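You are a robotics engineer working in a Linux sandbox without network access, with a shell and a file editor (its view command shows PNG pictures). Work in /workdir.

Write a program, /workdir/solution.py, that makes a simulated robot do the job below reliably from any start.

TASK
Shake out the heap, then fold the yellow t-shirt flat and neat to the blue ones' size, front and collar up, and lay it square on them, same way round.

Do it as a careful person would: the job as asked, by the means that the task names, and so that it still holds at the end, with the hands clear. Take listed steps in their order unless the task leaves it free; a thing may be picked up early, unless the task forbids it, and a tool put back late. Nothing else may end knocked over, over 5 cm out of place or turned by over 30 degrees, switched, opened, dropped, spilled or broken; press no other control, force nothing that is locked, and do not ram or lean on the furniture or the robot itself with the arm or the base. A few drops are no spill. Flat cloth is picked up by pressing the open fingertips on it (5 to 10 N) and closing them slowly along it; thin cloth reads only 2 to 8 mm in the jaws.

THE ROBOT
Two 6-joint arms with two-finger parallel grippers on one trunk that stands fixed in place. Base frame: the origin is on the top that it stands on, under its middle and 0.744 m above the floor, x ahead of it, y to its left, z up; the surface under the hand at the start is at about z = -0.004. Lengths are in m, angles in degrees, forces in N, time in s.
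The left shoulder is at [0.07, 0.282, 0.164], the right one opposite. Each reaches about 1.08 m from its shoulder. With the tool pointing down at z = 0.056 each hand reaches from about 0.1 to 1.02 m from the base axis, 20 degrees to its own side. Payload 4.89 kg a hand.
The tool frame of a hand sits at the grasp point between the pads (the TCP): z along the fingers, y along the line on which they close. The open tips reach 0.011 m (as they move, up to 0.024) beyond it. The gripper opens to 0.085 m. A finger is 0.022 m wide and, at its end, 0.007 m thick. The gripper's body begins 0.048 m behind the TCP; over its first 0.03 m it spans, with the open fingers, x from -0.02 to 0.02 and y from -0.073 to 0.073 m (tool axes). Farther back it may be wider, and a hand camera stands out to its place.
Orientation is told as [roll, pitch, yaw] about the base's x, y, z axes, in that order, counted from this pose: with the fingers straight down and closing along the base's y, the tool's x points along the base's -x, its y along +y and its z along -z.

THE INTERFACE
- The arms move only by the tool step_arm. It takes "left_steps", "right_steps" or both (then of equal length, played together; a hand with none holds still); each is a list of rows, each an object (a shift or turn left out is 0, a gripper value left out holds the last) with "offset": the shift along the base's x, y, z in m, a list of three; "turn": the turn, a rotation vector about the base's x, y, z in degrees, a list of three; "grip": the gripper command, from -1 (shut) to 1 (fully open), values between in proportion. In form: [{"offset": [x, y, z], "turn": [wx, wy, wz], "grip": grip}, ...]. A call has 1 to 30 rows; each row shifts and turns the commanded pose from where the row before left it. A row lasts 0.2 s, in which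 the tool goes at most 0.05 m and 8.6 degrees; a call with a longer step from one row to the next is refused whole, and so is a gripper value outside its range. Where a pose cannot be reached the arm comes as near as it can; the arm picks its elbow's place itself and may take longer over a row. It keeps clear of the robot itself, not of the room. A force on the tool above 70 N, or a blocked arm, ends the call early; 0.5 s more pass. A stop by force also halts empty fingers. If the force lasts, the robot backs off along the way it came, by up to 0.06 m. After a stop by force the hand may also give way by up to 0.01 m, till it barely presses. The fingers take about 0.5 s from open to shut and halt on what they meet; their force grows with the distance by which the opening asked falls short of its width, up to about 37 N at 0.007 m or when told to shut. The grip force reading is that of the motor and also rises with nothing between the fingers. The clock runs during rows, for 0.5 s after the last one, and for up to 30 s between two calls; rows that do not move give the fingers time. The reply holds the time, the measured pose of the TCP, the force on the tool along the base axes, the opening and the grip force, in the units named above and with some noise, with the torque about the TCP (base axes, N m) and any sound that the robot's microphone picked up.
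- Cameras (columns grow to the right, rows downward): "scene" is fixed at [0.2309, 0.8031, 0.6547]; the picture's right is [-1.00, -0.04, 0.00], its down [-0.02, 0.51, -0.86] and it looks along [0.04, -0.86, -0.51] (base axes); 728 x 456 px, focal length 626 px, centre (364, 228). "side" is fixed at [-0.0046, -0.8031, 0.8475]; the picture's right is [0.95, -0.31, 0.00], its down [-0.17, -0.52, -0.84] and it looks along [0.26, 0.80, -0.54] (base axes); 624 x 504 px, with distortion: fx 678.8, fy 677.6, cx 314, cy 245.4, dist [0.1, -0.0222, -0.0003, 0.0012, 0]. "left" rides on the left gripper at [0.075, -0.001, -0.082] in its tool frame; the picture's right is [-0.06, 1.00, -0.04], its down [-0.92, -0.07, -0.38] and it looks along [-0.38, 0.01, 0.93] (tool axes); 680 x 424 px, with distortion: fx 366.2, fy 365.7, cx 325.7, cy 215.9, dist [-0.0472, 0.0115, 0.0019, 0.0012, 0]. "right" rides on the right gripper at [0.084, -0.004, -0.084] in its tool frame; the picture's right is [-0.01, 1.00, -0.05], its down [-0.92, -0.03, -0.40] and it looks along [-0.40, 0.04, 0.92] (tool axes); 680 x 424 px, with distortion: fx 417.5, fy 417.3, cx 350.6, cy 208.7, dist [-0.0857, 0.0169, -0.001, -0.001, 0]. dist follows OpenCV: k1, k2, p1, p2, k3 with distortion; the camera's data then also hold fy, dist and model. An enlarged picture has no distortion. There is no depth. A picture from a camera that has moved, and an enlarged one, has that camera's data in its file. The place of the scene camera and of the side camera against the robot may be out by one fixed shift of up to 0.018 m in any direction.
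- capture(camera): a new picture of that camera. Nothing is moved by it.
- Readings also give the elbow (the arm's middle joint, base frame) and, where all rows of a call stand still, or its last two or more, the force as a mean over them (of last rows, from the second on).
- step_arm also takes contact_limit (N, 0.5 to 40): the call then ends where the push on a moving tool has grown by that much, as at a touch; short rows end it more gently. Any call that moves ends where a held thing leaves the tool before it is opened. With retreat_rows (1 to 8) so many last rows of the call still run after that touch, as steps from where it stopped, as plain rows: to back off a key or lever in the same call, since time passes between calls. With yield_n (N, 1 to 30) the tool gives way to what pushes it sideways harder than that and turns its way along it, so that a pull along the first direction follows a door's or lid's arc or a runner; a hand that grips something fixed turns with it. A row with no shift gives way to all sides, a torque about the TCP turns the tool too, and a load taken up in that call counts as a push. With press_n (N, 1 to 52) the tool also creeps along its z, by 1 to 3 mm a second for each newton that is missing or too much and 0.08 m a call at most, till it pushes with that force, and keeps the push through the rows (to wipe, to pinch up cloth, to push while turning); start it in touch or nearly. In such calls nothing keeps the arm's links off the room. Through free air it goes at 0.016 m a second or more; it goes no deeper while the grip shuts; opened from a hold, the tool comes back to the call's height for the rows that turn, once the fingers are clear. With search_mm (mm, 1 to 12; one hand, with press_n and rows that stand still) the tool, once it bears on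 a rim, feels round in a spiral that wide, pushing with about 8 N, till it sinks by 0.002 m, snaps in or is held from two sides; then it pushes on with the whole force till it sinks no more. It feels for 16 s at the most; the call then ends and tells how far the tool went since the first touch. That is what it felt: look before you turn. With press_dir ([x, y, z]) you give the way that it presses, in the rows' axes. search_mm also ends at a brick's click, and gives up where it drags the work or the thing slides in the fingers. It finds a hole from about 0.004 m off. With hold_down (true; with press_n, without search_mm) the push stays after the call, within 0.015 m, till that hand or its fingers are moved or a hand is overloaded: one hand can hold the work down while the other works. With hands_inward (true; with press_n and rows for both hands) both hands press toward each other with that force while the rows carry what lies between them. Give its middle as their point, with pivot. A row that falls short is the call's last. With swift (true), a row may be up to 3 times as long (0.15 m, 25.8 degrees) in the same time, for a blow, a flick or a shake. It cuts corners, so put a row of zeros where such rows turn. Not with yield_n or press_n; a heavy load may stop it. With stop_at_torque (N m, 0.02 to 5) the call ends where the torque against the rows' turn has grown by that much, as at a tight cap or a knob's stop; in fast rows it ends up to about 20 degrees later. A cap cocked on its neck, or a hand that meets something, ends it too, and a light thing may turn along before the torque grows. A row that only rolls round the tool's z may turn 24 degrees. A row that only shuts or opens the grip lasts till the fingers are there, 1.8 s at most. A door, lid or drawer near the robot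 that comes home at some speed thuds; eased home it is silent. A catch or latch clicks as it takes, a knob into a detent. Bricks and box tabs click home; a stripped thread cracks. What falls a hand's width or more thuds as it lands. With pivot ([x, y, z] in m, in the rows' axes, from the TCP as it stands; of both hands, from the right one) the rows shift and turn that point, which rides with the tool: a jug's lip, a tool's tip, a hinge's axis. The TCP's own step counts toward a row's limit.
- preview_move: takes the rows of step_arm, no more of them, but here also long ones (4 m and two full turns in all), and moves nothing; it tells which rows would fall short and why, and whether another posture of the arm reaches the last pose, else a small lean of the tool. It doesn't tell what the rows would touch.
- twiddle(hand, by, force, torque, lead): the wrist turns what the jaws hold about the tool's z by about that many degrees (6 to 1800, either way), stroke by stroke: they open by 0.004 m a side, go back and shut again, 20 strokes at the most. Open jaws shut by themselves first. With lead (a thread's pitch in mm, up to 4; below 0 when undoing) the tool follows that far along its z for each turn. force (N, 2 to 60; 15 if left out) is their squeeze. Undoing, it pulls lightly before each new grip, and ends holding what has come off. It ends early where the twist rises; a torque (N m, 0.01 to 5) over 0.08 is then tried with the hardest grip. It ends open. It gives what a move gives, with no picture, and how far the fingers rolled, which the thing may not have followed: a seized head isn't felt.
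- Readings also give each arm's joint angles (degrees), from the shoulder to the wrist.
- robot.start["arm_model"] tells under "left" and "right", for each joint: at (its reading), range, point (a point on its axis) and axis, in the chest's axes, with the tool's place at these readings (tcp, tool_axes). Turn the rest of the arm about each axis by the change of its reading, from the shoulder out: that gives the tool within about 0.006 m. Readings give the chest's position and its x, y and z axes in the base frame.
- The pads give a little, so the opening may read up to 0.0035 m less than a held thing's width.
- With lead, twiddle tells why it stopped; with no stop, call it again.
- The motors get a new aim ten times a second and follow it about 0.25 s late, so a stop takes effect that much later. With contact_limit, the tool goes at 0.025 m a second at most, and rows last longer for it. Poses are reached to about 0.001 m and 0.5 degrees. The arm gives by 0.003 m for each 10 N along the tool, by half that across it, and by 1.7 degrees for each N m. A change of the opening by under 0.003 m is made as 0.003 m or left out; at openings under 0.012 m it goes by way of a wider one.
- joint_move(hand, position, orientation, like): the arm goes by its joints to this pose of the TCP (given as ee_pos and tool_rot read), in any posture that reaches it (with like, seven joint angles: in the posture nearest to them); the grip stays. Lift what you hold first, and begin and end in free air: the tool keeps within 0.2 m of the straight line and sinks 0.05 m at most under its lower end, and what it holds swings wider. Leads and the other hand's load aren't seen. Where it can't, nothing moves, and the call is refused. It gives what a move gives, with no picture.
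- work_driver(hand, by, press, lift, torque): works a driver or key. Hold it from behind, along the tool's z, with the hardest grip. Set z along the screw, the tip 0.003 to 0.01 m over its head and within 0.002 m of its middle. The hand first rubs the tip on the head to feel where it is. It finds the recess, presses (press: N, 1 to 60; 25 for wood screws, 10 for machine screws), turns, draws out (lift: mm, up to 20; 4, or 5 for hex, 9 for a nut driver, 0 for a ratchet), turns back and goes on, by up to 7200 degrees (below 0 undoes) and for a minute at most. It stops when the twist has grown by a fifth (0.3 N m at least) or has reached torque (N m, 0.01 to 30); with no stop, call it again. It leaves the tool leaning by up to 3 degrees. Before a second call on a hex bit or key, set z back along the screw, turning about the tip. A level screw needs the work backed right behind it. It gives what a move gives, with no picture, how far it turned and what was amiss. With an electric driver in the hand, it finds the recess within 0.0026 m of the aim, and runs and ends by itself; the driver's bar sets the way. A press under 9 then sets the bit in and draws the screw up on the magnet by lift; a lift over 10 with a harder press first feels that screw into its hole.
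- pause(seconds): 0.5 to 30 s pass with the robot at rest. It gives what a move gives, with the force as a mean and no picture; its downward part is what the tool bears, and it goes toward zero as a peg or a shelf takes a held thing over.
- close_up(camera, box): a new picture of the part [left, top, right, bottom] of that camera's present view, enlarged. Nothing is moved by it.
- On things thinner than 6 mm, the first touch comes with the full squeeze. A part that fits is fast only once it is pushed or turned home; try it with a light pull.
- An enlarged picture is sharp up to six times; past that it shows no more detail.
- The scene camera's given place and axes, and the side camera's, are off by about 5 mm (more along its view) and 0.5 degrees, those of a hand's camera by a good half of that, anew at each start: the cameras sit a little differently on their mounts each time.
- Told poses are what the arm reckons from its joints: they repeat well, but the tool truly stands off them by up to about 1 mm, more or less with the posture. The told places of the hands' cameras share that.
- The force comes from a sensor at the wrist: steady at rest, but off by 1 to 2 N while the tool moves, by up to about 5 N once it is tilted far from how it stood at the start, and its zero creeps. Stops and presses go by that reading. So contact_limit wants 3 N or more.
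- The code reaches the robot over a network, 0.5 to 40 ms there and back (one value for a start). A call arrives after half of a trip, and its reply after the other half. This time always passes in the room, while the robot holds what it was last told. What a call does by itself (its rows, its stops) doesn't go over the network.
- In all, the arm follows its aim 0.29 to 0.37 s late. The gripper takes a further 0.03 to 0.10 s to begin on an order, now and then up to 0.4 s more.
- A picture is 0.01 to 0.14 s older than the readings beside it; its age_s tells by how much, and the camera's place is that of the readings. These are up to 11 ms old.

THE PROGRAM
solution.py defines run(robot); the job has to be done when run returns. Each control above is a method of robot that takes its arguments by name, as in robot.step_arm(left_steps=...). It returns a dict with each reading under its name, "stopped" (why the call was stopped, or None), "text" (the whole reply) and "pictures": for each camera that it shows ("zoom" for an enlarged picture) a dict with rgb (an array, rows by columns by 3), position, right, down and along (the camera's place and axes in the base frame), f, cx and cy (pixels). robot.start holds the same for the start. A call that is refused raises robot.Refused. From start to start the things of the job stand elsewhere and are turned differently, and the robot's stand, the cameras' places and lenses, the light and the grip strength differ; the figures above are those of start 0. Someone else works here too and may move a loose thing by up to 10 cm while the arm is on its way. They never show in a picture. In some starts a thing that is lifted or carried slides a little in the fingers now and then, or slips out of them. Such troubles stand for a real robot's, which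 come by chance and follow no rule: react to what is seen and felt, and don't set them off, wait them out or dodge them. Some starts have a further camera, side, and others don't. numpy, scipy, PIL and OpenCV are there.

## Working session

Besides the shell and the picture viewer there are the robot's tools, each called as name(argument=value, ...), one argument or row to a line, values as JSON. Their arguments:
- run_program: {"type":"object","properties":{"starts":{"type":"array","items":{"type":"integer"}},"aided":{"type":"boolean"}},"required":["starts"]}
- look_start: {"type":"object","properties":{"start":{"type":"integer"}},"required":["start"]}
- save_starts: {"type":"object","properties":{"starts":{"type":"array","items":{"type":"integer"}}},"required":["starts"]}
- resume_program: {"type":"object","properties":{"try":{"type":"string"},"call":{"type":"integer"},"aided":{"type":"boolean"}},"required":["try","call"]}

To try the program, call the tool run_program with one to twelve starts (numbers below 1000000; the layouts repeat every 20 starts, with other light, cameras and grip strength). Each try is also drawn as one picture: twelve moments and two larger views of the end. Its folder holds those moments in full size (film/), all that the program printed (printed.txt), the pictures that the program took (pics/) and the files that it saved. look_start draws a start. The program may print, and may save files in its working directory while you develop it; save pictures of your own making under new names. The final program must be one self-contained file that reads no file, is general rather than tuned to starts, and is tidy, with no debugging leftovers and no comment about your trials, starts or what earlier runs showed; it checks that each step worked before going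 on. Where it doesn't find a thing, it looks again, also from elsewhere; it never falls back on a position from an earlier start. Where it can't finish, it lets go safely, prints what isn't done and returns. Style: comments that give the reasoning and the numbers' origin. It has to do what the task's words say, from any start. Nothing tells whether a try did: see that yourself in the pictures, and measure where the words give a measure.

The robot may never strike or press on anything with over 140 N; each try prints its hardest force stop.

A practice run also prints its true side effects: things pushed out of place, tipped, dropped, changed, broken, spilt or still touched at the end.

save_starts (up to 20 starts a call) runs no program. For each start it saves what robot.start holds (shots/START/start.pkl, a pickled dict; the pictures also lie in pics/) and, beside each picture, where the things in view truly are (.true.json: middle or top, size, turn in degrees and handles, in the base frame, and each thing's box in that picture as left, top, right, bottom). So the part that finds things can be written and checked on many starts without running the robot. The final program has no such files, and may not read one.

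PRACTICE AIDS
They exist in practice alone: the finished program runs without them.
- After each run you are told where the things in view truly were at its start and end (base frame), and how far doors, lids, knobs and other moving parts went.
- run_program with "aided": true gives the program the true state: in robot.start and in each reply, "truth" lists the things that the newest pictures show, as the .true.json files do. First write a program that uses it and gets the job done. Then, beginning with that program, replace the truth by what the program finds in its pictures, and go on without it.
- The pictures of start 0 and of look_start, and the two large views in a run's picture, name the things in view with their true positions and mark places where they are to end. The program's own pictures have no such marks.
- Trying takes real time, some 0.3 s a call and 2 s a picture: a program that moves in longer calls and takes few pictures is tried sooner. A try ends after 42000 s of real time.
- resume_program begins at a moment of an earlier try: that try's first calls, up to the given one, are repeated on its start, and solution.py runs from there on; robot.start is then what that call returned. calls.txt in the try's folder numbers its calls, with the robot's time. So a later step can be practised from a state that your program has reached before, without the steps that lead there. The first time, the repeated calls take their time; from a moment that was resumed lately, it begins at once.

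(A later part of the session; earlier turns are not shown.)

```bash
cd /workdir && cat src/00_head.py src/60_hands.py src/65_tracks.py
```

```text
"""Shake out the yellow t-shirt, fold it to the size of the blue ones and lay it on them."""
import collections
import itertools
import math

import cv2
import numpy as np
from scipy import ndimage, optimize
from scipy.spatial.transform import Rotation

HANDS = ("left", "right")
OTHER = {"left": "right", "right": "left"}
UP = np.array([0.0, 0.0, 1.0])


class Failed(Exception):
    """A step did not work; the caller looks again and decides how to go on."""



# ---------------------------------------------------------------------------- handling cloth

def backed_off(stance, hands, back, up=0.0):
    """The stance with these hands drawn back along their fingers, and raised."""
    stance = np.array(stance)
    for i in map(HANDS.index, hands):
        stance[i, :3] += up * UP - back * tool_axes(stance[i])[:, 2]
    return stance


class Hands(Arms):
    """The moves that all steps are made of."""

    room = None

    def travel(self, goal, floor=0.16, openings=None):
        route = find_route(self.room, self.stance, goal, self.room.table_z + floor)
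        # Swift rows cut corners, so each corner is given twice, which makes a row of rest.
        self.play(blend([route[0], *np.repeat(route[1:-1], 2, 0), route[-1]], TRAVEL_ROW), openings, swift=True)

    def follow(self, stances, row=PLAIN_ROW, openings=None):
        swift = {"swift": True} if row[0] > PLAIN_ROW[0] or row[1] > PLAIN_ROW[1] else {}
        self.play(blend([self.stance, *stances], row), openings, **swift)

    def holds_cloth(self, hand):
        return 0.0005 < self.opening(hand) < 0.018

    def pinch(self, plan, floor=0.11):
        """The inner finger holds the cloth still while the outer one sweeps its rim up. For that
        the hand moves inward by half of what the fingers close."""
        above, at, shut = plan.stances[:3]
        wide = {hand: 2 * np.linalg.norm(by_hand(shut - at)[hand][:2]) + 0.004 for hand in plan.hands}
        self.travel(above, floor, wide)
        self.follow([backed_off(at, plan.hands, 0.0, up) for up in (0.022, 0.007, 0.0)])
        # The last squeeze drives cloth under the fingertips, so the hand eases off the table for it.
        shares, rises = np.array([0.25, 0.5, 0.75, 1.0, 1.0]), (0, 0, 0, 0.002, 0.004)
        self.play([backed_off(at + (shut - at) * share, plan.hands, 0.0, up) for share, up in zip(shares, rises)],
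                  {hand: wide[hand] * (1 - shares) for hand in plan.hands})
        if not all(self.holds_cloth(hand) for hand in plan.hands):
            raise Failed("the fingers didn't catch the cloth")

    def finish(self, plan, first, row):
        """Follows the plan from this stance on, lets go, strokes the cloth flat and draws back."""
        self.follow(plan.stances[first:-2], row)
        self.follow(plan.stances[-3:], (0.025, 8.0), {hand: RELEASE for hand in plan.hands})

    def shake(self):
        """Jerks the hands down and up, so that what clings together falls apart."""
        top = self.stance
        low = backed_off(top, filter(self.holds_cloth, HANDS), 0.0, -0.07)
        if self.room.is_free([top, low]):
            self.play([low, top] * 3, swift=True)

    def pull_taut(self):
        """Moves the hands apart until the cloth pulls, and gives the width at which it hangs straight."""
        def tips():
            return self.stance[:, :3] + SHUT_REACH * tool_axes(self.stance)[..., 2]

        apart = np.outer([1, -1], pose(unit(tips()[0] - tips()[1]), 0))
        way = self.stance + np.arange(1, 9)[:, None, None] * 0.005 * apart
        way = way[np.minimum.accumulate(self.room.clearance(by_hand(way))) > 0]
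        self.play(way, contact_limit=3.0)
        return np.linalg.norm(tips()[0] - tips()[1]) - 0.015 * bool(self.reading["stopped"])

    def drop_back(self):
        """Sets down whatever is held, right where the hands are, and draws them back from it."""
        shut = [hand for hand in HANDS if self.opening(hand) < 0.02]
        for height in (0.08, 0.16, 0.3):
            low = self.stance.copy()
            low[[self.holds_cloth(hand) for hand in HANDS] & (low[:, 2] > height), 2] = height
            if self.room.is_free([self.stance, low]):
                self.follow([low])
                break
        self.play([self.stance], {hand: 2 * RELEASE for hand in shut})
        self.follow([backed_off(self.stance, [h for h, now in by_hand(self.stance).items() if now[2] < 0.1], 0.03, 0.02)])

# ---------------------------------------------------------------------------- the fingertips' tracks
# A Hold is a place on the cloth's rim, the direction out of the cloth there, and how much cloth
# goes into the jaws.
Hold = collections.namedtuple("Hold", "rim out bite")
BITE = 0.028  # leaves over a centimetre between the pads even if the rim is misjudged by as much
FOLD_BITE = 0.036


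def held_point(hold):
    return hold.rim - (hold.bite - 0.002) * hold.out


def pinch_poses(hold, table_z):
    """Open with the outer finger 2 cm off the cloth, then shut. 2 mm under the top make 5 to 10 N."""
    yaw, opening = heading(hold.out) - 90, hold.bite + 0.02
    return [pose(held_point(hold) + (opening / 2 - 0.002) * hold.out, table_z - 0.002, yaw),
            pose(held_point(hold), table_z - 0.001, yaw)]


def fold_track(hold, point, inward, table_z, thickness):
    """Carries the rim in a low arc over a fold that is to run through point, and leans the
    fingers over so that the cloth in them falls the right way."""
    radius = (point - held_point(hold)) @ inward
    foot = held_point(hold) + radius * inward
    track = pinch_poses(hold, table_z)
    landing = 1 - 0.6 * thickness / radius  # the round of the fold takes up some cloth
    for ahead, up, lean in ((-0.6, 0.55, 0), (0.1, 0.75, 15), (0.7 * landing, 0.4, 35), (landing, 0, 45)):
        track.append(pose(foot + ahead * radius * inward, table_z + thickness + up * radius, track[0][3], lean * inward))
    return np.array(track + [track[-1] + pose(0.7 * hold.bite * inward, 0.003)])


def carrying_tracks(holds, table_z, ahead=None, stops=(), width=None):
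    """Pinches at the holds, lifts them and carries them like a bar. On the way to the first stop it
    turns until the first hold is on the left of ahead; one hand alone turns its jaws that way.
    A stop gives the bar's middle, its height over the table, and how far the hands lean ahead."""
    points = np.array([held_point(hold) for hold in holds])
    start, offsets = points.mean(0), points - points.mean(0)
    way = [(start - 0.04 * np.mean([hold.out for hold in holds], 0), 0.15, 0.0, np.zeros(2))]
    if stops:
        if len(holds) == 2:
            turn = wrap(heading(perp(ahead)) - heading(offsets[0]))
        else:
            turn = wrap(heading(ahead) - heading(holds[0].out), 180)
        way += [(start + share * (stops[0][0] - start), stops[0][1], share * turn, np.zeros(2)) for share in (0.33, 0.67)]
        way += [(middle, height, turn, lean * ahead) for middle, height, lean in stops]
    return np.array([pinch_poses(hold, table_z)
                     + [pose(placed(offset, middle, direction(turn)), table_z + height, heading(hold.out) - 90 + turn, lean)
                        for middle, height, turn, lean in way]
                     for hold, offset in zip(holds, offsets if width is None else unit(offsets) * width / 2)])


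def laying_tracks(holds, hanging, end, ahead, table_z, width=None):
    """Lets the shirt hang free, then lays it down along a slope of 45 degrees that ends at end.
    The slope is 3 cm longer than the shirt, which draws out the end that touches first."""
    top, start = hanging + 0.05, end - (hanging + 0.03) * ahead
    stops = [(start, top, 0), ((start + end) / 2, top / 2, 15), (end, 0.012, 30), (end + 0.7 * BITE * ahead, 0.01, 30)]
    return carrying_tracks(holds, table_z, ahead, stops, width)


def side_fold_tracks(shirt, side, width, table_z, mask=None):
    """Folds one side in by its hem and by the outermost point of its sleeve. Without a mask, the
    shirt is taken to lie just as its outline does; that serves to foresee the move."""
    out = side * perp(shirt.down)
    rims = on_shirt(shirt, np.array([HEM - [0.02, 0], CUFF]) * [1, side])
    if mask is not None:
        rim = outline(mask)
        rims = [rim_near(mask, rims[0], out), rim_near(mask, rim[rim @ out > (rim @ out).max() - 0.012].mean(0), out)]
    return [fold_track(Hold(rim, out, BITE), shirt.neck + width / 2 * out, -out, table_z, 0.014) for rim in rims]


def end_holds(parcel, out, bite, mask):
    """Holds 2 cm inside both corners of one end, the left one first, equally far from the middle."""
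    ends = placed([[parcel.length / 2, side * (parcel.width / 2 - 0.021)] for side in (1, -1)], parcel.middle, out)
    rims = ends if mask is None else [rim_near(mask, end, out) for end in ends]
    return [Hold(rim, out, np.clip(bite + (rim - end) @ out, 0.02, 0.06)) for rim, end in zip(rims, ends)]


def half_fold_tracks(strip, table_z, mask=None):
    """Lays the hem just short of the collar, so that it is hidden behind it in the end."""
    line = strip.middle + 0.005 * strip.up
    return [fold_track(hold, line, strip.up, table_z, 0.022) for hold in end_holds(strip, -strip.up, BITE, mask)]


def stacking_tracks(parcel, pile, table_z, mask=None):
    """Lifts the folded shirt by its fold and lays it down the other way up. The collar and the hem
    hang a little down the pile's side and are drawn up over its edge as the hands swing away from
    there, which keeps the shirt taut."""
    holds, ahead = end_holds(parcel, -parcel.up, FOLD_BITE, mask)[::-1], -pile.up
    hanging, edge = parcel.length - FOLD_BITE / 2, pile.middle - parcel.length / 2 * ahead
    stops = [(edge - 0.03 * ahead, PILE_HEIGHT + hanging + 0.035, 0)]
    for angle, short, lean in ((-3, 0.02, 0), (30, 0.02, 25), (60, 0.012, 45), (85, 0.003, 60)):
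        up, forward = (hanging - short) * direction(angle)
        stops.append((edge + forward * ahead, PILE_HEIGHT + up, lean))
    stops.append((stops[-1][0] + 0.7 * FOLD_BITE * ahead, PILE_HEIGHT + 0.012, 60))
    return carrying_tracks(holds, table_z, ahead, stops)
```

```bash
cd /workdir && cat src/67_places.py src/80_job.py
```

```text
# ---------------------------------------------------------------------------- where to lay the shirt
# The free table is hardly larger than the shirt, and both hands can work close together only in
# some directions. So the shirt is always laid where the moves that follow are possible.
Place = collections.namedtuple("Place", "cost origin along")
LINE_LENGTH = 0.49  # the shirt's diagonal, less the bite: so far it hangs down from one corner
WORK_MIDDLE = np.array([0.38, 0.05])  # both hands reach there equally well
IMPOSSIBLE = 30.0  # the cost of a move without a plan; easy ones cost under 10


def rank_places(room, stance, footprint, moves, rounds=1):
    """Good Places for a footprint, the best first. moves(origin, along) lists the tracks of the
    moves that are to follow. They are planned for the roomiest places of each direction, and in
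    further rounds for places near the best ones."""
    rim = rim_points(np.array(footprint))[0][::2]
    middle, random = rim.mean(0), np.random.default_rng(0)

    def crowding(centres, turn):
        gaps = sample(room.space, centres[..., None, :] + placed(rim - middle, 0, direction(turn))).min(-1)
        return (np.maximum(0.05 - gaps, 0) / 0.02) ** 2 + 3 * np.linalg.norm(centres - WORK_MIDDLE, axis=-1)

    def cost_of(spot, bound):
        cost, along = crowding(spot[:2], spot[2]), direction(spot[2])
        for tracks in moves(placed(-middle, spot[:2], along), along):
            plan = cost < bound and plan_tracks(room, tracks, stance, limit=min(IMPOSSIBLE, bound - cost))
            cost += plan.cost if plan else IMPOSSIBLE
        return cost

    centres = MAP_XY[::20, ::20][room.space[::20, ::20] > 0.08].astype(float)
    spots = np.array([[*centre, turn] for turn in range(0, 360, 15) for centre in centres[np.argsort(crowding(centres, turn))[:2]]])
    costs, scatter = [], np.array([0.025, 0.025, 7.0])  # about how closely the shirt can be laid
    for _ in range(rounds):
        for spot in spots[len(costs):]:
            costs.append(cost_of(spot, min(costs, default=np.inf) + 15))
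        best = np.repeat(spots[np.argsort(costs)[:10]], 3, axis=0)
        spots = np.vstack([spots, best + scatter * random.normal(size=best.shape)])
    # A place is only as good as its neighbours, since the shirt may land on any of them.
    spots, costs = spots[:len(costs)], np.minimum(costs, min(costs) + IMPOSSIBLE)
    near = np.exp(-((wrap(spots[:, None] - spots) / scatter) ** 2).sum(-1))
    means = near @ costs / near.sum(1)
    return [Place(means[i], placed(-middle, spots[i, :2], direction(spots[i, 2])), direction(spots[i, 2]))
            for i in np.argsort(means) if costs[i] < costs.min() + 15]


def line_places(room, stance, pile):
    """For the shirt drawn out from one corner, which comes to lie at the origin."""
    def moves(origin, along):
        ends = [Hold(origin + 0.02 * along, along, BITE), Hold(origin - 0.46 * along, -along, BITE)]
        return [carrying_tracks(ends, room.table_z)]

    return rank_places(room, stance, [[0.06, 0], [-0.25, 0.09], [-0.52, 0.04], [-0.52, -0.04], [-0.25, -0.09]], moves)


def spread_places(room, stance, pile):
    """For the shirt laid down by two far corners, with the origin between them. Its hem or its
    shoulders come to lie at the other side; they are taken next."""
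    def moves(origin, along):
        pairs = [[(-0.31, -0.14), (-0.31, 0.14)], [(-0.3, -0.01), (-0.13, 0.21)], [(-0.13, -0.21), (-0.3, 0.01)]]
        return [carrying_tracks([Hold(rim, perp(unit(pair[1] - pair[0])), BITE) for rim in pair], room.table_z)
                for pair in placed(pairs, origin, along)]

    half = np.array([[0, 0.21], [-0.13, 0.22], [-0.32, 0.15]])
    return rank_places(room, stance, np.vstack([half, half[::-1] * [1, -1]]), moves)


def flat_places(room, stance, pile):
    """For the flat shirt that is to be taken up once more by its hem."""
    def moves(origin, along):
        return [carrying_tracks([Hold(rim, along, BITE) for rim in placed([HEM, HEM * [1, -1]], origin, along)], room.table_z)]

    return rank_places(room, stance, OUTLINE, moves)


def folding_moves(shirt, pile, table_z, mask=None):
    """The tracks of all moves from the flat shirt to the pile, as they are to be expected."""
    strip, parcel = (Parcel(shirt.neck + size / 2 * shirt.down, -shirt.down, size, pile.width)
                     for size in shirt.size * HEM[0] * np.array([1, 0.5]))
    return [half_fold_tracks(strip, table_z), stacking_tracks(parcel, pile, table_z),
            *(side_fold_tracks(shirt, side, pile.width, table_z, mask) for side in (1, -1))]


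def folding_places(room, stance, pile):
    """For the flat shirt that is to be folded and stacked from there."""
    def moves(origin, along):
        return folding_moves(Shirt(origin, along, 1.0, None, None), pile, room.table_z)

    return rank_places(room, stance, OUTLINE, moves, 4)


# ---------------------------------------------------------------------------- the job

class Folder(Observer):
    """Each step looks at the shirt, moves it once, and leaves it lying on the table."""

    def __init__(self, robot):
        super().__init__(robot)
        self.ranked, self.ranked_for = {}, None

    def places(self, ranking):
        """A ranking of places takes some seconds, so it is kept while the pile stays where it is."""
        if self.ranked_for is None or np.linalg.norm(self.ranked_for - self.pile.middle) > 0.02:
            self.ranked, self.ranked_for = {}, self.pile.middle
        if ranking not in self.ranked:
            self.ranked[ranking] = ranking(self.room, self.stance, self.pile)
        return self.ranked[ranking]

    def planned(self, tracks):
        plan = plan_tracks(self.room, tracks, self.stance)
        if plan is None:
            raise Failed("the hands can't reach the shirt where it lies")
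        return plan

    def best_laying(self, options, hanging, holders=None):
        """Of the options (cost, holds, end, ahead), the one that costs least with its plan."""
        best, bound = (None, None), np.inf
        for option in sorted(options, key=lambda one: one[0])[:80]:
            if option[0] < bound - 1:
                tracks = laying_tracks(option[1], hanging, *option[2:], self.room.table_z)
                plan = plan_tracks(self.room, tracks[:, -4:] if holders else tracks, self.stance, holders, bound - option[0])
                if plan:
                    best, bound = (plan, option[1:]), option[0] + plan.cost
        return best

    def shake_and_lay(self, options, hanging, floor=0.11):
        """Takes the shirt up, shakes it and lays it down. Gives the way it was drawn, or None if
        none of the options can be reached."""
        plan, option = self.best_laying(options, hanging)
        if plan is None:
            return None
        holds, end, ahead = option
        width = np.linalg.norm(holds[0].rim - holds[-1].rim)
        self.shirt_area = np.vstack([self.shirt_area, end])
        self.pinch(plan, floor)
        self.follow(plan.stances[3:-4], CARRY_ROW)
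        if len(holds) == 2:
            tracks = laying_tracks(holds, hanging, end, ahead, self.room.table_z, self.pull_taut())
            taut = plan_tracks(self.room, tracks[:, -4:], self.stance, plan.hands)
            if taut and self.room.is_free([self.stance, taut.stances[0]]):
                plan = taut
            self.follow(plan.stances[-5:-4])
        self.shake()
        self.finish(plan, -4, LAY_ROW)
        side = 0.24 if width else 0.08
        self.shirt_area = placed([[0.02, side], [0.02, -side], [-hanging, side], [-hanging, -side]], end, ahead)
        return ahead

    def draw_out(self, mask, drawn, bite):
        """Hangs the shirt up by one tip and lays it in a line. What hung lowest, and so lies last,
        is a hem corner or a cuff; that tip is the one to take the next time."""
        tips = tips_of(mask)
        last = min((rim @ drawn for rim, _, _ in tips), default=0.0)
        options = [(place.cost + angle / 10 + 100 * (rim @ drawn - last), [Hold(rim, out, bite)], place.origin, place.along)
                   for rim, out, angle in tips for place in self.places(line_places)[:8]]
        return self.shake_and_lay(options, LINE_LENGTH, 0.16)

    def spread_by_ends(self, mask, drawn):
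        """Stretches the shirt between the two ends of its line. It then hangs flat but for one fold."""
        tips = sorted(tips_of(mask), key=lambda tip: tip[0] @ drawn)
        if np.linalg.norm(tips[0][0] - tips[-1][0]) < 0.43:
            return None
        holds = [Hold(rim, unit(out + sign * drawn), BITE) for (rim, out, _), sign in ((tips[0], -1), (tips[-1], 1))]
        options = [(place.cost - 2 * perp(place.along) @ unit(pair[0].rim - pair[1].rim), pair, place.origin, place.along)
                   for pair in (holds, holds[::-1]) for place in self.places(spread_places)]
        return self.shake_and_lay(options, 0.32)

    def lay_flat(self, view, mask, shirt, by_hem):
        """Hangs the shirt up by its hem or its shoulders and lays it on its front, if possible
        where it can be folded."""
        sign = 1 if by_hem else -1
        holds = []
        for side in (sign, -sign):  # the first is on the left, seen from the shirt's middle
            across = side * perp(shirt.down)
            if by_hem:
                point = rim_near(mask, on_shirt(shirt, (HEM - [0.035, 0]) * [1, side]), across)
                point, out = point - 0.02 * across + 0.03 * shirt.down, shirt.down
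            else:
                point, out = on_shirt(shirt, SHOULDER * [1, side]), unit(0.4 * across - shirt.down)
            holds.append(Hold(rim_near(mask, point, out), out, BITE))
        if front_is_up(view, mask, shirt):
            holds.reverse()
        held = HEM[0] * shirt.size - BITE if by_hem else SHOULDER[0] + BITE
        hanging = held + 0.01 if by_hem else HEM[0] * shirt.size - held
        final = self.places(folding_places)
        options = [(place.cost, holds, place.origin + held * place.along, sign * place.along) for place in final]
        drawn = self.shake_and_lay(options, hanging)
        if drawn is None:  # turn it as far as possible toward that place
            options = [(place.cost - 10 * face * place.along @ final[0].along, holds[::face],
                        place.origin + held * place.along, sign * place.along)
                       for place in self.places(flat_places) for face in (1, -1)]
            drawn = self.shake_and_lay(options, hanging)
        return drawn

    def ready_to_fold(self, view, mask, shirt, sleeve):
        """Whether the shirt lies flat on its front, with its sleeves this far out, and in reach."""
        body = np.abs(RIM[:, 1]) < HEM[1] + 0.001
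        across = (outline(mask) - shirt.neck) @ perp(shirt.down)
        if front_is_up(view, mask, shirt) or shirt.matched[body].mean() < 0.8 or np.abs(shirt.gaps[body]).max() > 0.022 \
                or min(across.max(), -across.min()) < sleeve:
            return False
        return all(plan_tracks(self.room, tracks, self.stance) for tracks in folding_moves(shirt, self.pile, self.room.table_z, mask))

    def shake_out(self):
        """Works the shirt from any state to lying flat on its front; gives its mask and its shape."""
        drawn, hung, flat = np.zeros(2), 0, 0  # how it was laid last, and how often in a row by one hand or flat
        for _ in range(30):
            view, mask = self.find_the_shirt()
            shirt = fit_shirt(mask)
            # A crumpled shirt covers under half of its 0.145 square metres, and its rim follows the
            # outline for less than 0.7 m, by chance.
            known = area_of(mask) > 0.075 and shirt.matched.sum() > 68
            try:
                if known and self.ready_to_fold(view, mask, shirt, 0.2 - 0.012 * flat):
                    return mask, shirt
                laid = None
                if known and flat < 6:
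                    for by_hem, corner in ((True, HEM), (False, SHOULDER)):
                        if laid is None and worst_gap(shirt, corner, 0.06) < 0.03:
                            laid = self.lay_flat(view, mask, shirt, by_hem)
                flat = 0 if laid is None else flat + 1
                if laid is None and hung >= 2:
                    laid = self.spread_by_ends(mask, drawn)
                hung = hung + 1 if laid is None else 0
                drawn = self.draw_out(mask, drawn, BITE if drawn.any() else 0.04) if laid is None else laid
                if drawn is None:
                    raise Failed("no tip of the shirt is in reach")
            except Failed as failure:
                print("Trying again:", failure)
                drawn, hung, flat = self.recover(), 1, 0
        raise Failed("the shirt doesn't come to lie flat")

    def recover(self):
        """If the shirt has slipped from one hand, the other lays it in a line. Else it is set down."""
        holders = [hand for hand in HANDS if self.holds_cloth(hand)]
        now = by_hand(self.stance)[holders[0]] if len(holders) == 1 else None
        if now is not None and now[2] > 0.08:
            hold = Hold(now[:2], direction(now[3] + 90), BITE)
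            options = [(place.cost, [hold], place.origin, place.along) for place in self.places(line_places)]
            plan, option = self.best_laying(options, LINE_LENGTH, holders)
            if plan:
                self.travel(plan.stances[0], 0.4)
                self.finish(plan, 1, LAY_ROW)
                self.shirt_area = np.array([option[1], option[1] - LINE_LENGTH * option[2]])
                return option[2]
        self.drop_back()
        return np.zeros(2)

    def fold_over(self, tracks, height):
        plan = self.planned(tracks)
        self.pinch(plan)
        self.finish(plan, 3, FOLD_ROW)
        return self.find_the_shirt(height)[1]

    def fold(self, mask, shirt):
        """Both sides go in over the back, then the hem goes up to the collar."""
        table_z, width = self.room.table_z, self.pile.width
        for side in (1, -1):
            mask = self.fold_over(side_fold_tracks(shirt, side, width, table_z, mask), 0.007)
        strip = fit_parcel(mask, -shirt.down)
        if abs(strip.width - width) > 0.025:
            raise Failed("the sides aren't folded straight")
        mask = self.fold_over(half_fold_tracks(strip, table_z, mask), 0.012)
        parcel = fit_parcel(mask, strip.up)
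        if abs(parcel.length - self.pile.length) > 0.03:
            raise Failed("the shirt isn't folded in half")
        return mask, parcel

    def stack(self, mask, parcel):
        self.find_the_pile()
        plan = self.planned(stacking_tracks(parcel, self.pile, self.room.table_z, mask))
        self.pinch(plan)
        self.follow(plan.stances[3:7], FOLD_ROW)
        self.finish(plan, 7, (0.03, 8.3))
        self.shirt_area = corners_of(self.pile)
        self.look(self.shirt_area, PILE_HEIGHT + 0.015)

    def work(self):
        self.find_the_table()
        self.find_the_pile()
        self.touch_the_table(self.find_the_shirt()[1])
        self.stack(*self.fold(*self.shake_out()))


def run(robot):
    Folder(robot).work()
```

```bash
cd /workdir && cat src/10_geom.py src/20_arm.py src/30_camera.py src/40_table.py src/42_pile.py
```

```text
# ---------------------------------------------------------------------------- geometry
# A pose is [x, y, z, yaw, lean_x, lean_y]: the tool points down, is turned by yaw about the
# vertical, and then its wrist leans toward the level vector (lean_x, lean_y), in degrees.
# Poses blend linearly, and the yaw is never wrapped, so the wrist stays inside its range.

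def unit(v):
    v = np.asarray(v, float)
    return v / np.maximum(np.linalg.norm(v, axis=-1, keepdims=True), 1e-9)


def perp(v):
    """The level vector v, turned a quarter to the left."""
    return np.stack([-v[..., 1], v[..., 0]], -1)


def heading(v):
    return math.degrees(math.atan2(v[1], v[0]))


def direction(degrees):
    a = np.radians(degrees)
    return np.stack([np.cos(a), np.sin(a)], -1)


def wrap(degrees, period=360.0):
    return (degrees + period / 2) % period - period / 2


def placed(points, origin, along):
    """Base-frame places of points that are given along a direction and to the left of it."""
    return origin + np.asarray(points, float) @ [along, perp(along)]


def pose(xy, z, yaw=0.0, lean=(0.0, 0.0)):
    return np.array([xy[0], xy[1], z, yaw, lean[0], lean[1]], float)


def tool_axes(poses):
    """The tool's x, y and z axes as the columns of a matrix, for each pose."""
    poses = np.asarray(poses, float)
    lean = np.radians(np.linalg.norm(poses[..., 4:], axis=-1, keepdims=True))
    wrist = np.concatenate([np.sin(lean) * unit(poses[..., 4:]), np.cos(lean)], -1)
    axes = np.zeros((*poses.shape[:-1], 3, 3))
    axes[..., :2, 0], axes[..., :2, 1], axes[..., 2, 2] = -direction(poses[..., 3]), direction(poses[..., 3] + 90), 1
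    # Leaning is the same as mirroring in the level plane, and then in the one that leans half as far.
    normal = unit(wrist + UP)[..., None]
    return axes - 2 * normal * (np.swapaxes(normal, -1, -2) @ axes)


# ---------------------------------------------------------------------------- the robot's body
# Link lengths are those of robot.start["arm_model"]; the two arms mirror each other.
SIDE = {"left": 1.0, "right": -1.0}
BASE = {"left": np.array([0.06, 0.42, 0.164]), "right": np.array([0.06, -0.42, 0.164])}
UPPER_ARM, FOREARM, WRIST, HAND_LENGTH = 0.425, 0.392, 0.1, 0.242
INSET_UPPER, INSET_FORE, INSET_WRIST = 0.138, 0.007, 0.134  # links' offsets toward the middle
FULL_OPEN = 0.085

# Each arm is a chain of balls: base, shoulder, upper arm, elbow, forearm, wrist, hand, the
# fingers' links, the camera and the cable box. The radii are the housings' half widths.
BALL_RADII = np.array([0.075, 0.066] + [0.066] * 2 + [0.055] * 5 + [0.062] * 3 + [0.044] * 5
                      + [0.046] * 6 + [0.043] * 3 + [0.026] * 2 + [0.026, 0.024])
# Its own parts the robot keeps farther apart than that, as preview_move tells: most at the big joints.
KEEP_OUT = BALL_RADII + ([0.03] + [0.04] * 4 + [0.03, 0.022, 0.028] + [0.04] * 4 + [0.016] * 7 + [0.008] * 11)
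ROOT, MOVING, FRONT = slice(0, 7), slice(4, None), slice(17, None)
# The camera mast between the arms: foot, bracket, and a pole that leans back by 13 degrees.
MAST = np.array([[0, 0, 0.03], [0.05, 0, 0.1], [-0.01, 0, 0.1], [-0.07, 0, 0.1]]
                + [[-0.23 * (z - 0.1), 0, z] for z in np.arange(0.16, 0.9, 0.06)])
MAST_RADII = np.array([0.055] + [0.036] * 3 + [0.028] * (len(MAST) - 4))


def tip_reach(opening):
    """How far the fingertips stand beyond the TCP: 11 mm open and 24 mm shut, along the arc
    of the fingers' 57 mm links."""
    return math.sqrt(0.0571 ** 2 - (opening / 2 - 0.0054) ** 2) - 0.0324


def arm_balls(hand, poses):
    """Inverse kinematics, elbow up. Gives the balls' centres for each pose, and the slack to the
    arm's reach and joint ranges in m (2 mm count for a degree); below 0 it can't be reached."""
    poses = np.atleast_2d(poses)
    tcp, (tool_x, tool_y, tool_z) = poses[:, :3], np.moveaxis(tool_axes(poses), -1, 0)
    base, side = BASE[hand] + 0 * tcp, SIDE[hand]
    wrist3 = tcp - HAND_LENGTH * tool_z
    away = (wrist3 - base).T
    radius = np.maximum(np.hypot(away[0], away[1]), INSET_WRIST)
    swing = np.arctan2(away[1], away[0]) + side * np.arcsin(INSET_WRIST / radius)
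    ahead = np.stack([np.cos(swing), np.sin(swing), 0 * swing], 1)
    inward = side * ahead[:, [1, 0, 2]] * [1, -1, 0]
    wrist_axis = side * unit(np.cross(inward, tool_z))
    wrist2 = wrist3 - WRIST * wrist_axis
    out, up = np.vecdot(wrist2 - base, ahead), wrist2[:, 2] - base[:, 2]
    span = np.hypot(out, up)
    cosine = (UPPER_ARM ** 2 + span ** 2 - FOREARM ** 2) / (2 * UPPER_ARM * span)
    lift = (np.arctan2(out, up) - np.arccos(np.clip(cosine, -1, 1)))[:, None]
    elbow = base + UPPER_ARM * (np.sin(lift) * ahead + np.cos(lift) * UP)
    wrist1 = wrist2 - INSET_WRIST * inward
    roll = np.degrees(np.arctan2(-np.vecdot(tool_y, wrist_axis), -np.vecdot(tool_x, wrist_axis)))
    plain_roll = poses[:, 3] - np.degrees(swing)
    roll = plain_roll + wrap(roll - plain_roll)
    slack = np.min([0.805 - span, span - 0.15, radius - 0.16, (172 - np.abs(roll)) * 0.002,
                    (0.9 - np.abs(np.vecdot(tool_z, inward))) * 0.2], axis=0)
    # Each row of balls: where it starts, its direction, and how far along that they lie.
    rows = [(base, UP + 0 * tcp, [-0.11, 0]), (base, inward, [0.08, 0.145]),
            (base + INSET_UPPER * inward, elbow - base, np.arange(1, 6) / 6), (elbow, inward, [0.145, 0.08, 0.02]),
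            (elbow + INSET_FORE * inward, wrist1 - elbow, np.arange(1, 6) / 6), (wrist1, inward, [-0.01, 0.06]),
            (wrist2, wrist_axis, [-0.015, 0.04]), (wrist3, tool_z, [-0.015, 0.035, 0.08, 0.12, 0.16]),
            (tcp - 0.05 * tool_z, tool_y, [-0.04, 0.04]),
            (tcp - 0.098 * tool_z, tool_x, [0.086]), (tcp - 0.11 * tool_z, tool_x, [-0.045])]
    balls = np.concatenate([start + np.reshape(steps, (-1, 1, 1)) * along for start, along, steps in rows])
    return balls.swapaxes(0, 1), slack


def ball_gap(a, a_radii, b, b_radii):
    """The smallest gap between two sets of balls, for each pose. For a distance d and summed radii
    r it takes (d * d - r * r) / 2r, which is one matrix product, and is true for small gaps."""
    one, other = np.ones((*a.shape[:-1], 6), np.float32), np.ones((*b.shape[:-1], 6), np.float32)
    one[..., :3], one[..., 3], one[..., 4] = a, a_radii, np.vecdot(a, a) - a_radii ** 2
    other[..., :3], other[..., 3], other[..., 5] = -2 * b, -2 * b_radii, np.vecdot(b, b) - b_radii ** 2
    gaps = one @ np.ascontiguousarray(np.swapaxes(other, -1, -2))
    gaps *= np.float32(0.5 / (a_radii[:, None] + b_radii))
    return gaps.min((-1, -2))


def arms_gap(one, other):
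    return ball_gap(one, KEEP_OUT, other, KEEP_OUT)


# ---------------------------------------------------------------------------- pictures
# Pictures are redrawn as maps of a level plane: rows run along x and columns along y.
CELL = 0.002
MAP_ORIGIN = np.array([-0.3, -0.95])
MAP_XY = np.stack(np.meshgrid(np.arange(650), np.arange(950), indexing="ij"), -1) * CELL + MAP_ORIGIN
MAP_XY = MAP_XY.astype(np.float32)


def to_cells(xy):
    """Base-frame points as (column, row) of a map, the order that OpenCV draws in."""
    return ((np.asarray(xy) - MAP_ORIGIN) / CELL)[..., ::-1]


def from_cells(cells):
    return np.asarray(cells, float)[..., ::-1] * CELL + MAP_ORIGIN


def sample(image, xy):
    cells = to_cells(xy)
    return ndimage.map_coordinates(image, [np.atleast_1d(cells[..., 1]), np.atleast_1d(cells[..., 0])],
                                   order=1, mode="nearest", output=float)


def blur(image, cells):
    return cv2.GaussianBlur(np.asarray(image, np.float32), (0, 0), cells)


def local_mean(values, mask, cells):
    """Round each cell, the mean of the values that lie in the mask."""
    return (blur(values * mask, cells) + 1e-4 * values[mask].mean()) / (blur(mask, cells) + 1e-4)


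def grow(mask, cells):
    """The mask widened by so many cells, or narrowed if they are below 0."""
    disc = cv2.getStructuringElement(cv2.MORPH_ELLIPSE, (2 * abs(cells) + 1,) * 2)
    return (cv2.dilate if cells > 0 else cv2.erode)(mask.astype(np.uint8), disc) > 0


def polygon_mask(xy):
    mask = np.zeros(MAP_XY.shape[:2], np.uint8)
    return cv2.fillPoly(mask, [np.round(to_cells(xy)).astype(np.int32)], 1) > 0


def filled(mask):
    contours, _ = cv2.findContours(mask.astype(np.uint8), cv2.RETR_EXTERNAL, cv2.CHAIN_APPROX_SIMPLE)
    return cv2.drawContours(np.zeros(mask.shape, np.uint8), contours, -1, 1, cv2.FILLED) > 0


def largest_part(mask):
    count, labels, stats, _ = cv2.connectedComponentsWithStats(mask.astype(np.uint8))
    return labels == 1 + np.argmax(stats[1:, cv2.CC_STAT_AREA]) if count > 1 else mask


def area_of(mask):
    return mask.sum() * CELL ** 2


def outline(mask):
    contours, _ = cv2.findContours(mask.astype(np.uint8), cv2.RETR_EXTERNAL, cv2.CHAIN_APPROX_NONE)
    return from_cells(max(contours, key=cv2.contourArea)[:, 0])


def depth_inside(mask):
    """The distance to the mask's rim in m: above 0 inside it and below 0 outside."""
    inner, outer = (cv2.distanceTransform(m.astype(np.uint8), cv2.DIST_L2, 5) for m in (mask, ~mask))
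    return (inner - outer) * CELL


def project(picture, points):
    """Pixels of base-frame points, by OpenCV's lens model; far off the picture if out of sight."""
    d = np.asarray(points, np.float32) - np.float32(picture["position"])
    depth = np.maximum(d @ np.float32(picture["along"]), 1e-4)
    x, y = d @ np.float32(picture["right"]) / depth, d @ np.float32(picture["down"]) / depth
    k1, k2, p1, p2, k3 = (float(k) for k in picture.get("dist", [0] * 5))
    r2 = np.minimum(x * x + y * y, 2.0)
    scale = 1 + r2 * (k1 + r2 * (k2 + r2 * k3)) + 2 * np.clip(p1 * y + p2 * x, -0.1, 0.1)
    return np.stack([picture["cx"] + picture["f"] * (x * scale + p2 * r2),
                     picture["cy"] + picture.get("fy", picture["f"]) * (y * scale + p1 * r2)], -1)


def covered(picture, bodies):
    """The pixels that convex bodies cover, each given by its corners."""
    hidden = np.zeros(picture["rgb"].shape[:2], np.uint8)
    for pixels in np.clip(project(picture, bodies), -3000, 3000).astype(np.int32):
        cv2.fillConvexPoly(hidden, cv2.convexHull(pixels), 1)
    return hidden > 0


def hidden_by_fingers(picture, tool):
    parts = []
    for side in (-1, 1):
        # Tool-frame corners of a pad and of the link behind it, with 1 to 2 mm to spare.
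        pad = [[x, side * y, z] for x in (-0.0125, 0.0125) for y, z in
               ((0.041, 0.0125), (0.051, 0.0125), (0.06, -0.008), (0.062, -0.03), (0.041, -0.03))]
        link = [[x, side * y, z] for x in (-0.018, 0.018) for y, z in
                ((0.041, -0.024), (0.06, -0.022), (0.075, -0.035), (0.075, -0.06), (0.04, -0.06))]
        parts += [pad, link]
    return covered(picture, tool[:3] + np.array(parts) @ tool_axes(tool).T)


def hidden_by_robot(picture, hand, poses):
    """The pixels of a hand camera's picture that the open fingers, the arms or the mast cover."""
    own, other = (arm_balls(h, poses[h])[0][0] for h in (hand, OTHER[hand]))
    centres, radii = np.vstack([MAST, other, own[:12]]), np.concatenate([MAST_RADII, BALL_RADII, BALL_RADII[:12]])
    ahead = (centres - picture["position"]) @ picture["along"] > 1.5 * radii
    spokes = 1.25 * unit([d for d in itertools.product((-1, 0, 1), repeat=3) if any(d)])
    balls = centres[ahead, None] + radii[ahead, None, None] * spokes
    return covered(picture, balls) | hidden_by_fingers(picture, poses[hand])


class View:
    """A hand camera's picture, redrawn on the level plane at a given height."""

    def __init__(self, picture, hand, poses, height):
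        self.picture, self.hand, self.poses = picture, hand, poses
        self.eye = np.array(picture["position"], float)
        points = np.dstack([MAP_XY, np.full(MAP_XY.shape[:2], height, np.float32)])
        pixels = project(picture, points).astype(np.float32)
        free = (~hidden_by_robot(picture, hand, poses)).astype(np.uint8)
        self.seen = grow(cv2.remap(free, pixels, None, cv2.INTER_NEAREST) > 0, -2)
        self.rgb = cv2.remap(picture["rgb"], pixels, None, cv2.INTER_LINEAR, borderMode=cv2.BORDER_REPLICATE)
        self.clipped = blur(self.rgb.max(-1), 1.5) > 248  # overexposed, so without grain or true hue

    def colours(self):
        """Brightness, redness and warmth. They are logarithms, so shade and exposure hardly
        change the last two; the added 10 keeps the grain in dark pixels small."""
        red, green, blue = np.moveaxis(np.log(self.rgb.astype(np.float32) + 10), -1, 0)
        return np.dstack([(red + green) / 2, red - green, (red + green) / 2 - blue])


# ---------------------------------------------------------------------------- the table

def find_table_edge(views, headings):
    """The straight line where the warm wood ends against the pale wall or floor, with its outward
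    normal at one of these headings: (normal, distance from the origin, length seen)."""
    points, slopes = [], []
    for view in views:
        slope = -np.dstack(np.gradient(blur(view.colours()[..., 2], 2.0)))
        size = np.linalg.norm(slope, axis=-1)
        steep = (size > 0.015) & grow(view.seen, -4)  # grain and shadows stay under this
        steep &= np.linalg.norm(MAP_XY - view.eye[:2], axis=-1) < 1.5 * view.eye[2]
        points.append(MAP_XY[steep])
        slopes.append(slope[steep] / np.maximum(size[steep], 0.05)[:, None])
    points, slopes = np.concatenate(points), np.concatenate(slopes)
    best = (None, 0.0, 0.0)
    for normal in direction(np.asarray(headings, float)):
        facing = unit(slopes) @ normal > 0.95
        votes, steps = np.histogram(points[facing] @ normal, 650, (-0.1, 1.2), weights=slopes[facing] @ normal)
        votes = ndimage.gaussian_filter1d(votes, 1.5) * CELL
        if votes.max() > best[2]:
            best = (normal, steps[votes.argmax()] + 0.001, votes.max())
    return best




# ---------------------------------------------------------------------------- the pile
# A folded shirt as seen from above: its middle, the direction toward its collar, and its size.
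Parcel = collections.namedtuple("Parcel", "middle up length width")
PILE_HEIGHT = 0.04  # two folded shirts of 2 cm each


def fit_parcel(mask, up=None):
    """The rectangle round a folded shirt, turned as near to up as it can be, or else lengthwise."""
    rim = outline(mask)
    turns = direction(np.arange(0, 90, 0.5))
    spans = [np.percentile(rim @ axes.T, [4, 96], axis=0) for axes in (turns, perp(turns))]
    best = np.argmin(np.diff(spans[0], axis=0) * np.diff(spans[1], axis=0))
    sides = [turns[best], perp(turns[best]), -turns[best], -perp(turns[best])]
    middle = spans[0][:, best].mean() * sides[0] + spans[1][:, best].mean() * sides[1]
    sizes = [np.ptp(span[:, best]) for span in spans] * 2
    i = np.argmax(sizes if up is None else np.dot(sides, up))
    return Parcel(middle, sides[i], sizes[i], sizes[i - 1])


def corners_of(parcel, extra=0.0):
    signs = np.array([[1, 1], [1, -1], [-1, -1], [-1, 1]])
    return placed(signs * [parcel.length / 2 + extra, parcel.width / 2 + extra], parcel.middle, parcel.up)


def find_blue(view, table):
    """The mask of the blue cloth on the table. Seen from the wood's colour, blue lies beyond grey."""
    hue = blur(view.colours()[..., 1:], 0.8) @ np.float32([1.0, 0.5])
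    core = grow((hue < -0.13) & table, -3)
    if not core.any():
        return core
    rim_hue = 0.65 * np.median(hue[core]) + 0.35 * np.median(hue[table])
    return grow(grow((hue < rim_hue) & table & grow(core, 12), -1), 1)


def fit_pile(view, mask):
    """The pile as a Parcel. Its collar is at the end where the seams draw dark lines."""
    pile, light = fit_parcel(mask), view.colours()[..., 0]
    lines = np.maximum(local_mean(light, grow(mask, -4), 3) - blur(light, 0.8), 0) ** 2 * grow(mask, -10)

    def lines_at(up):
        return lines[np.linalg.norm(MAP_XY - pile.middle - pile.length / 2 * up, axis=-1) < 0.065].sum()

    return pile._replace(up=max(pile.up, -pile.up, key=lines_at))
```

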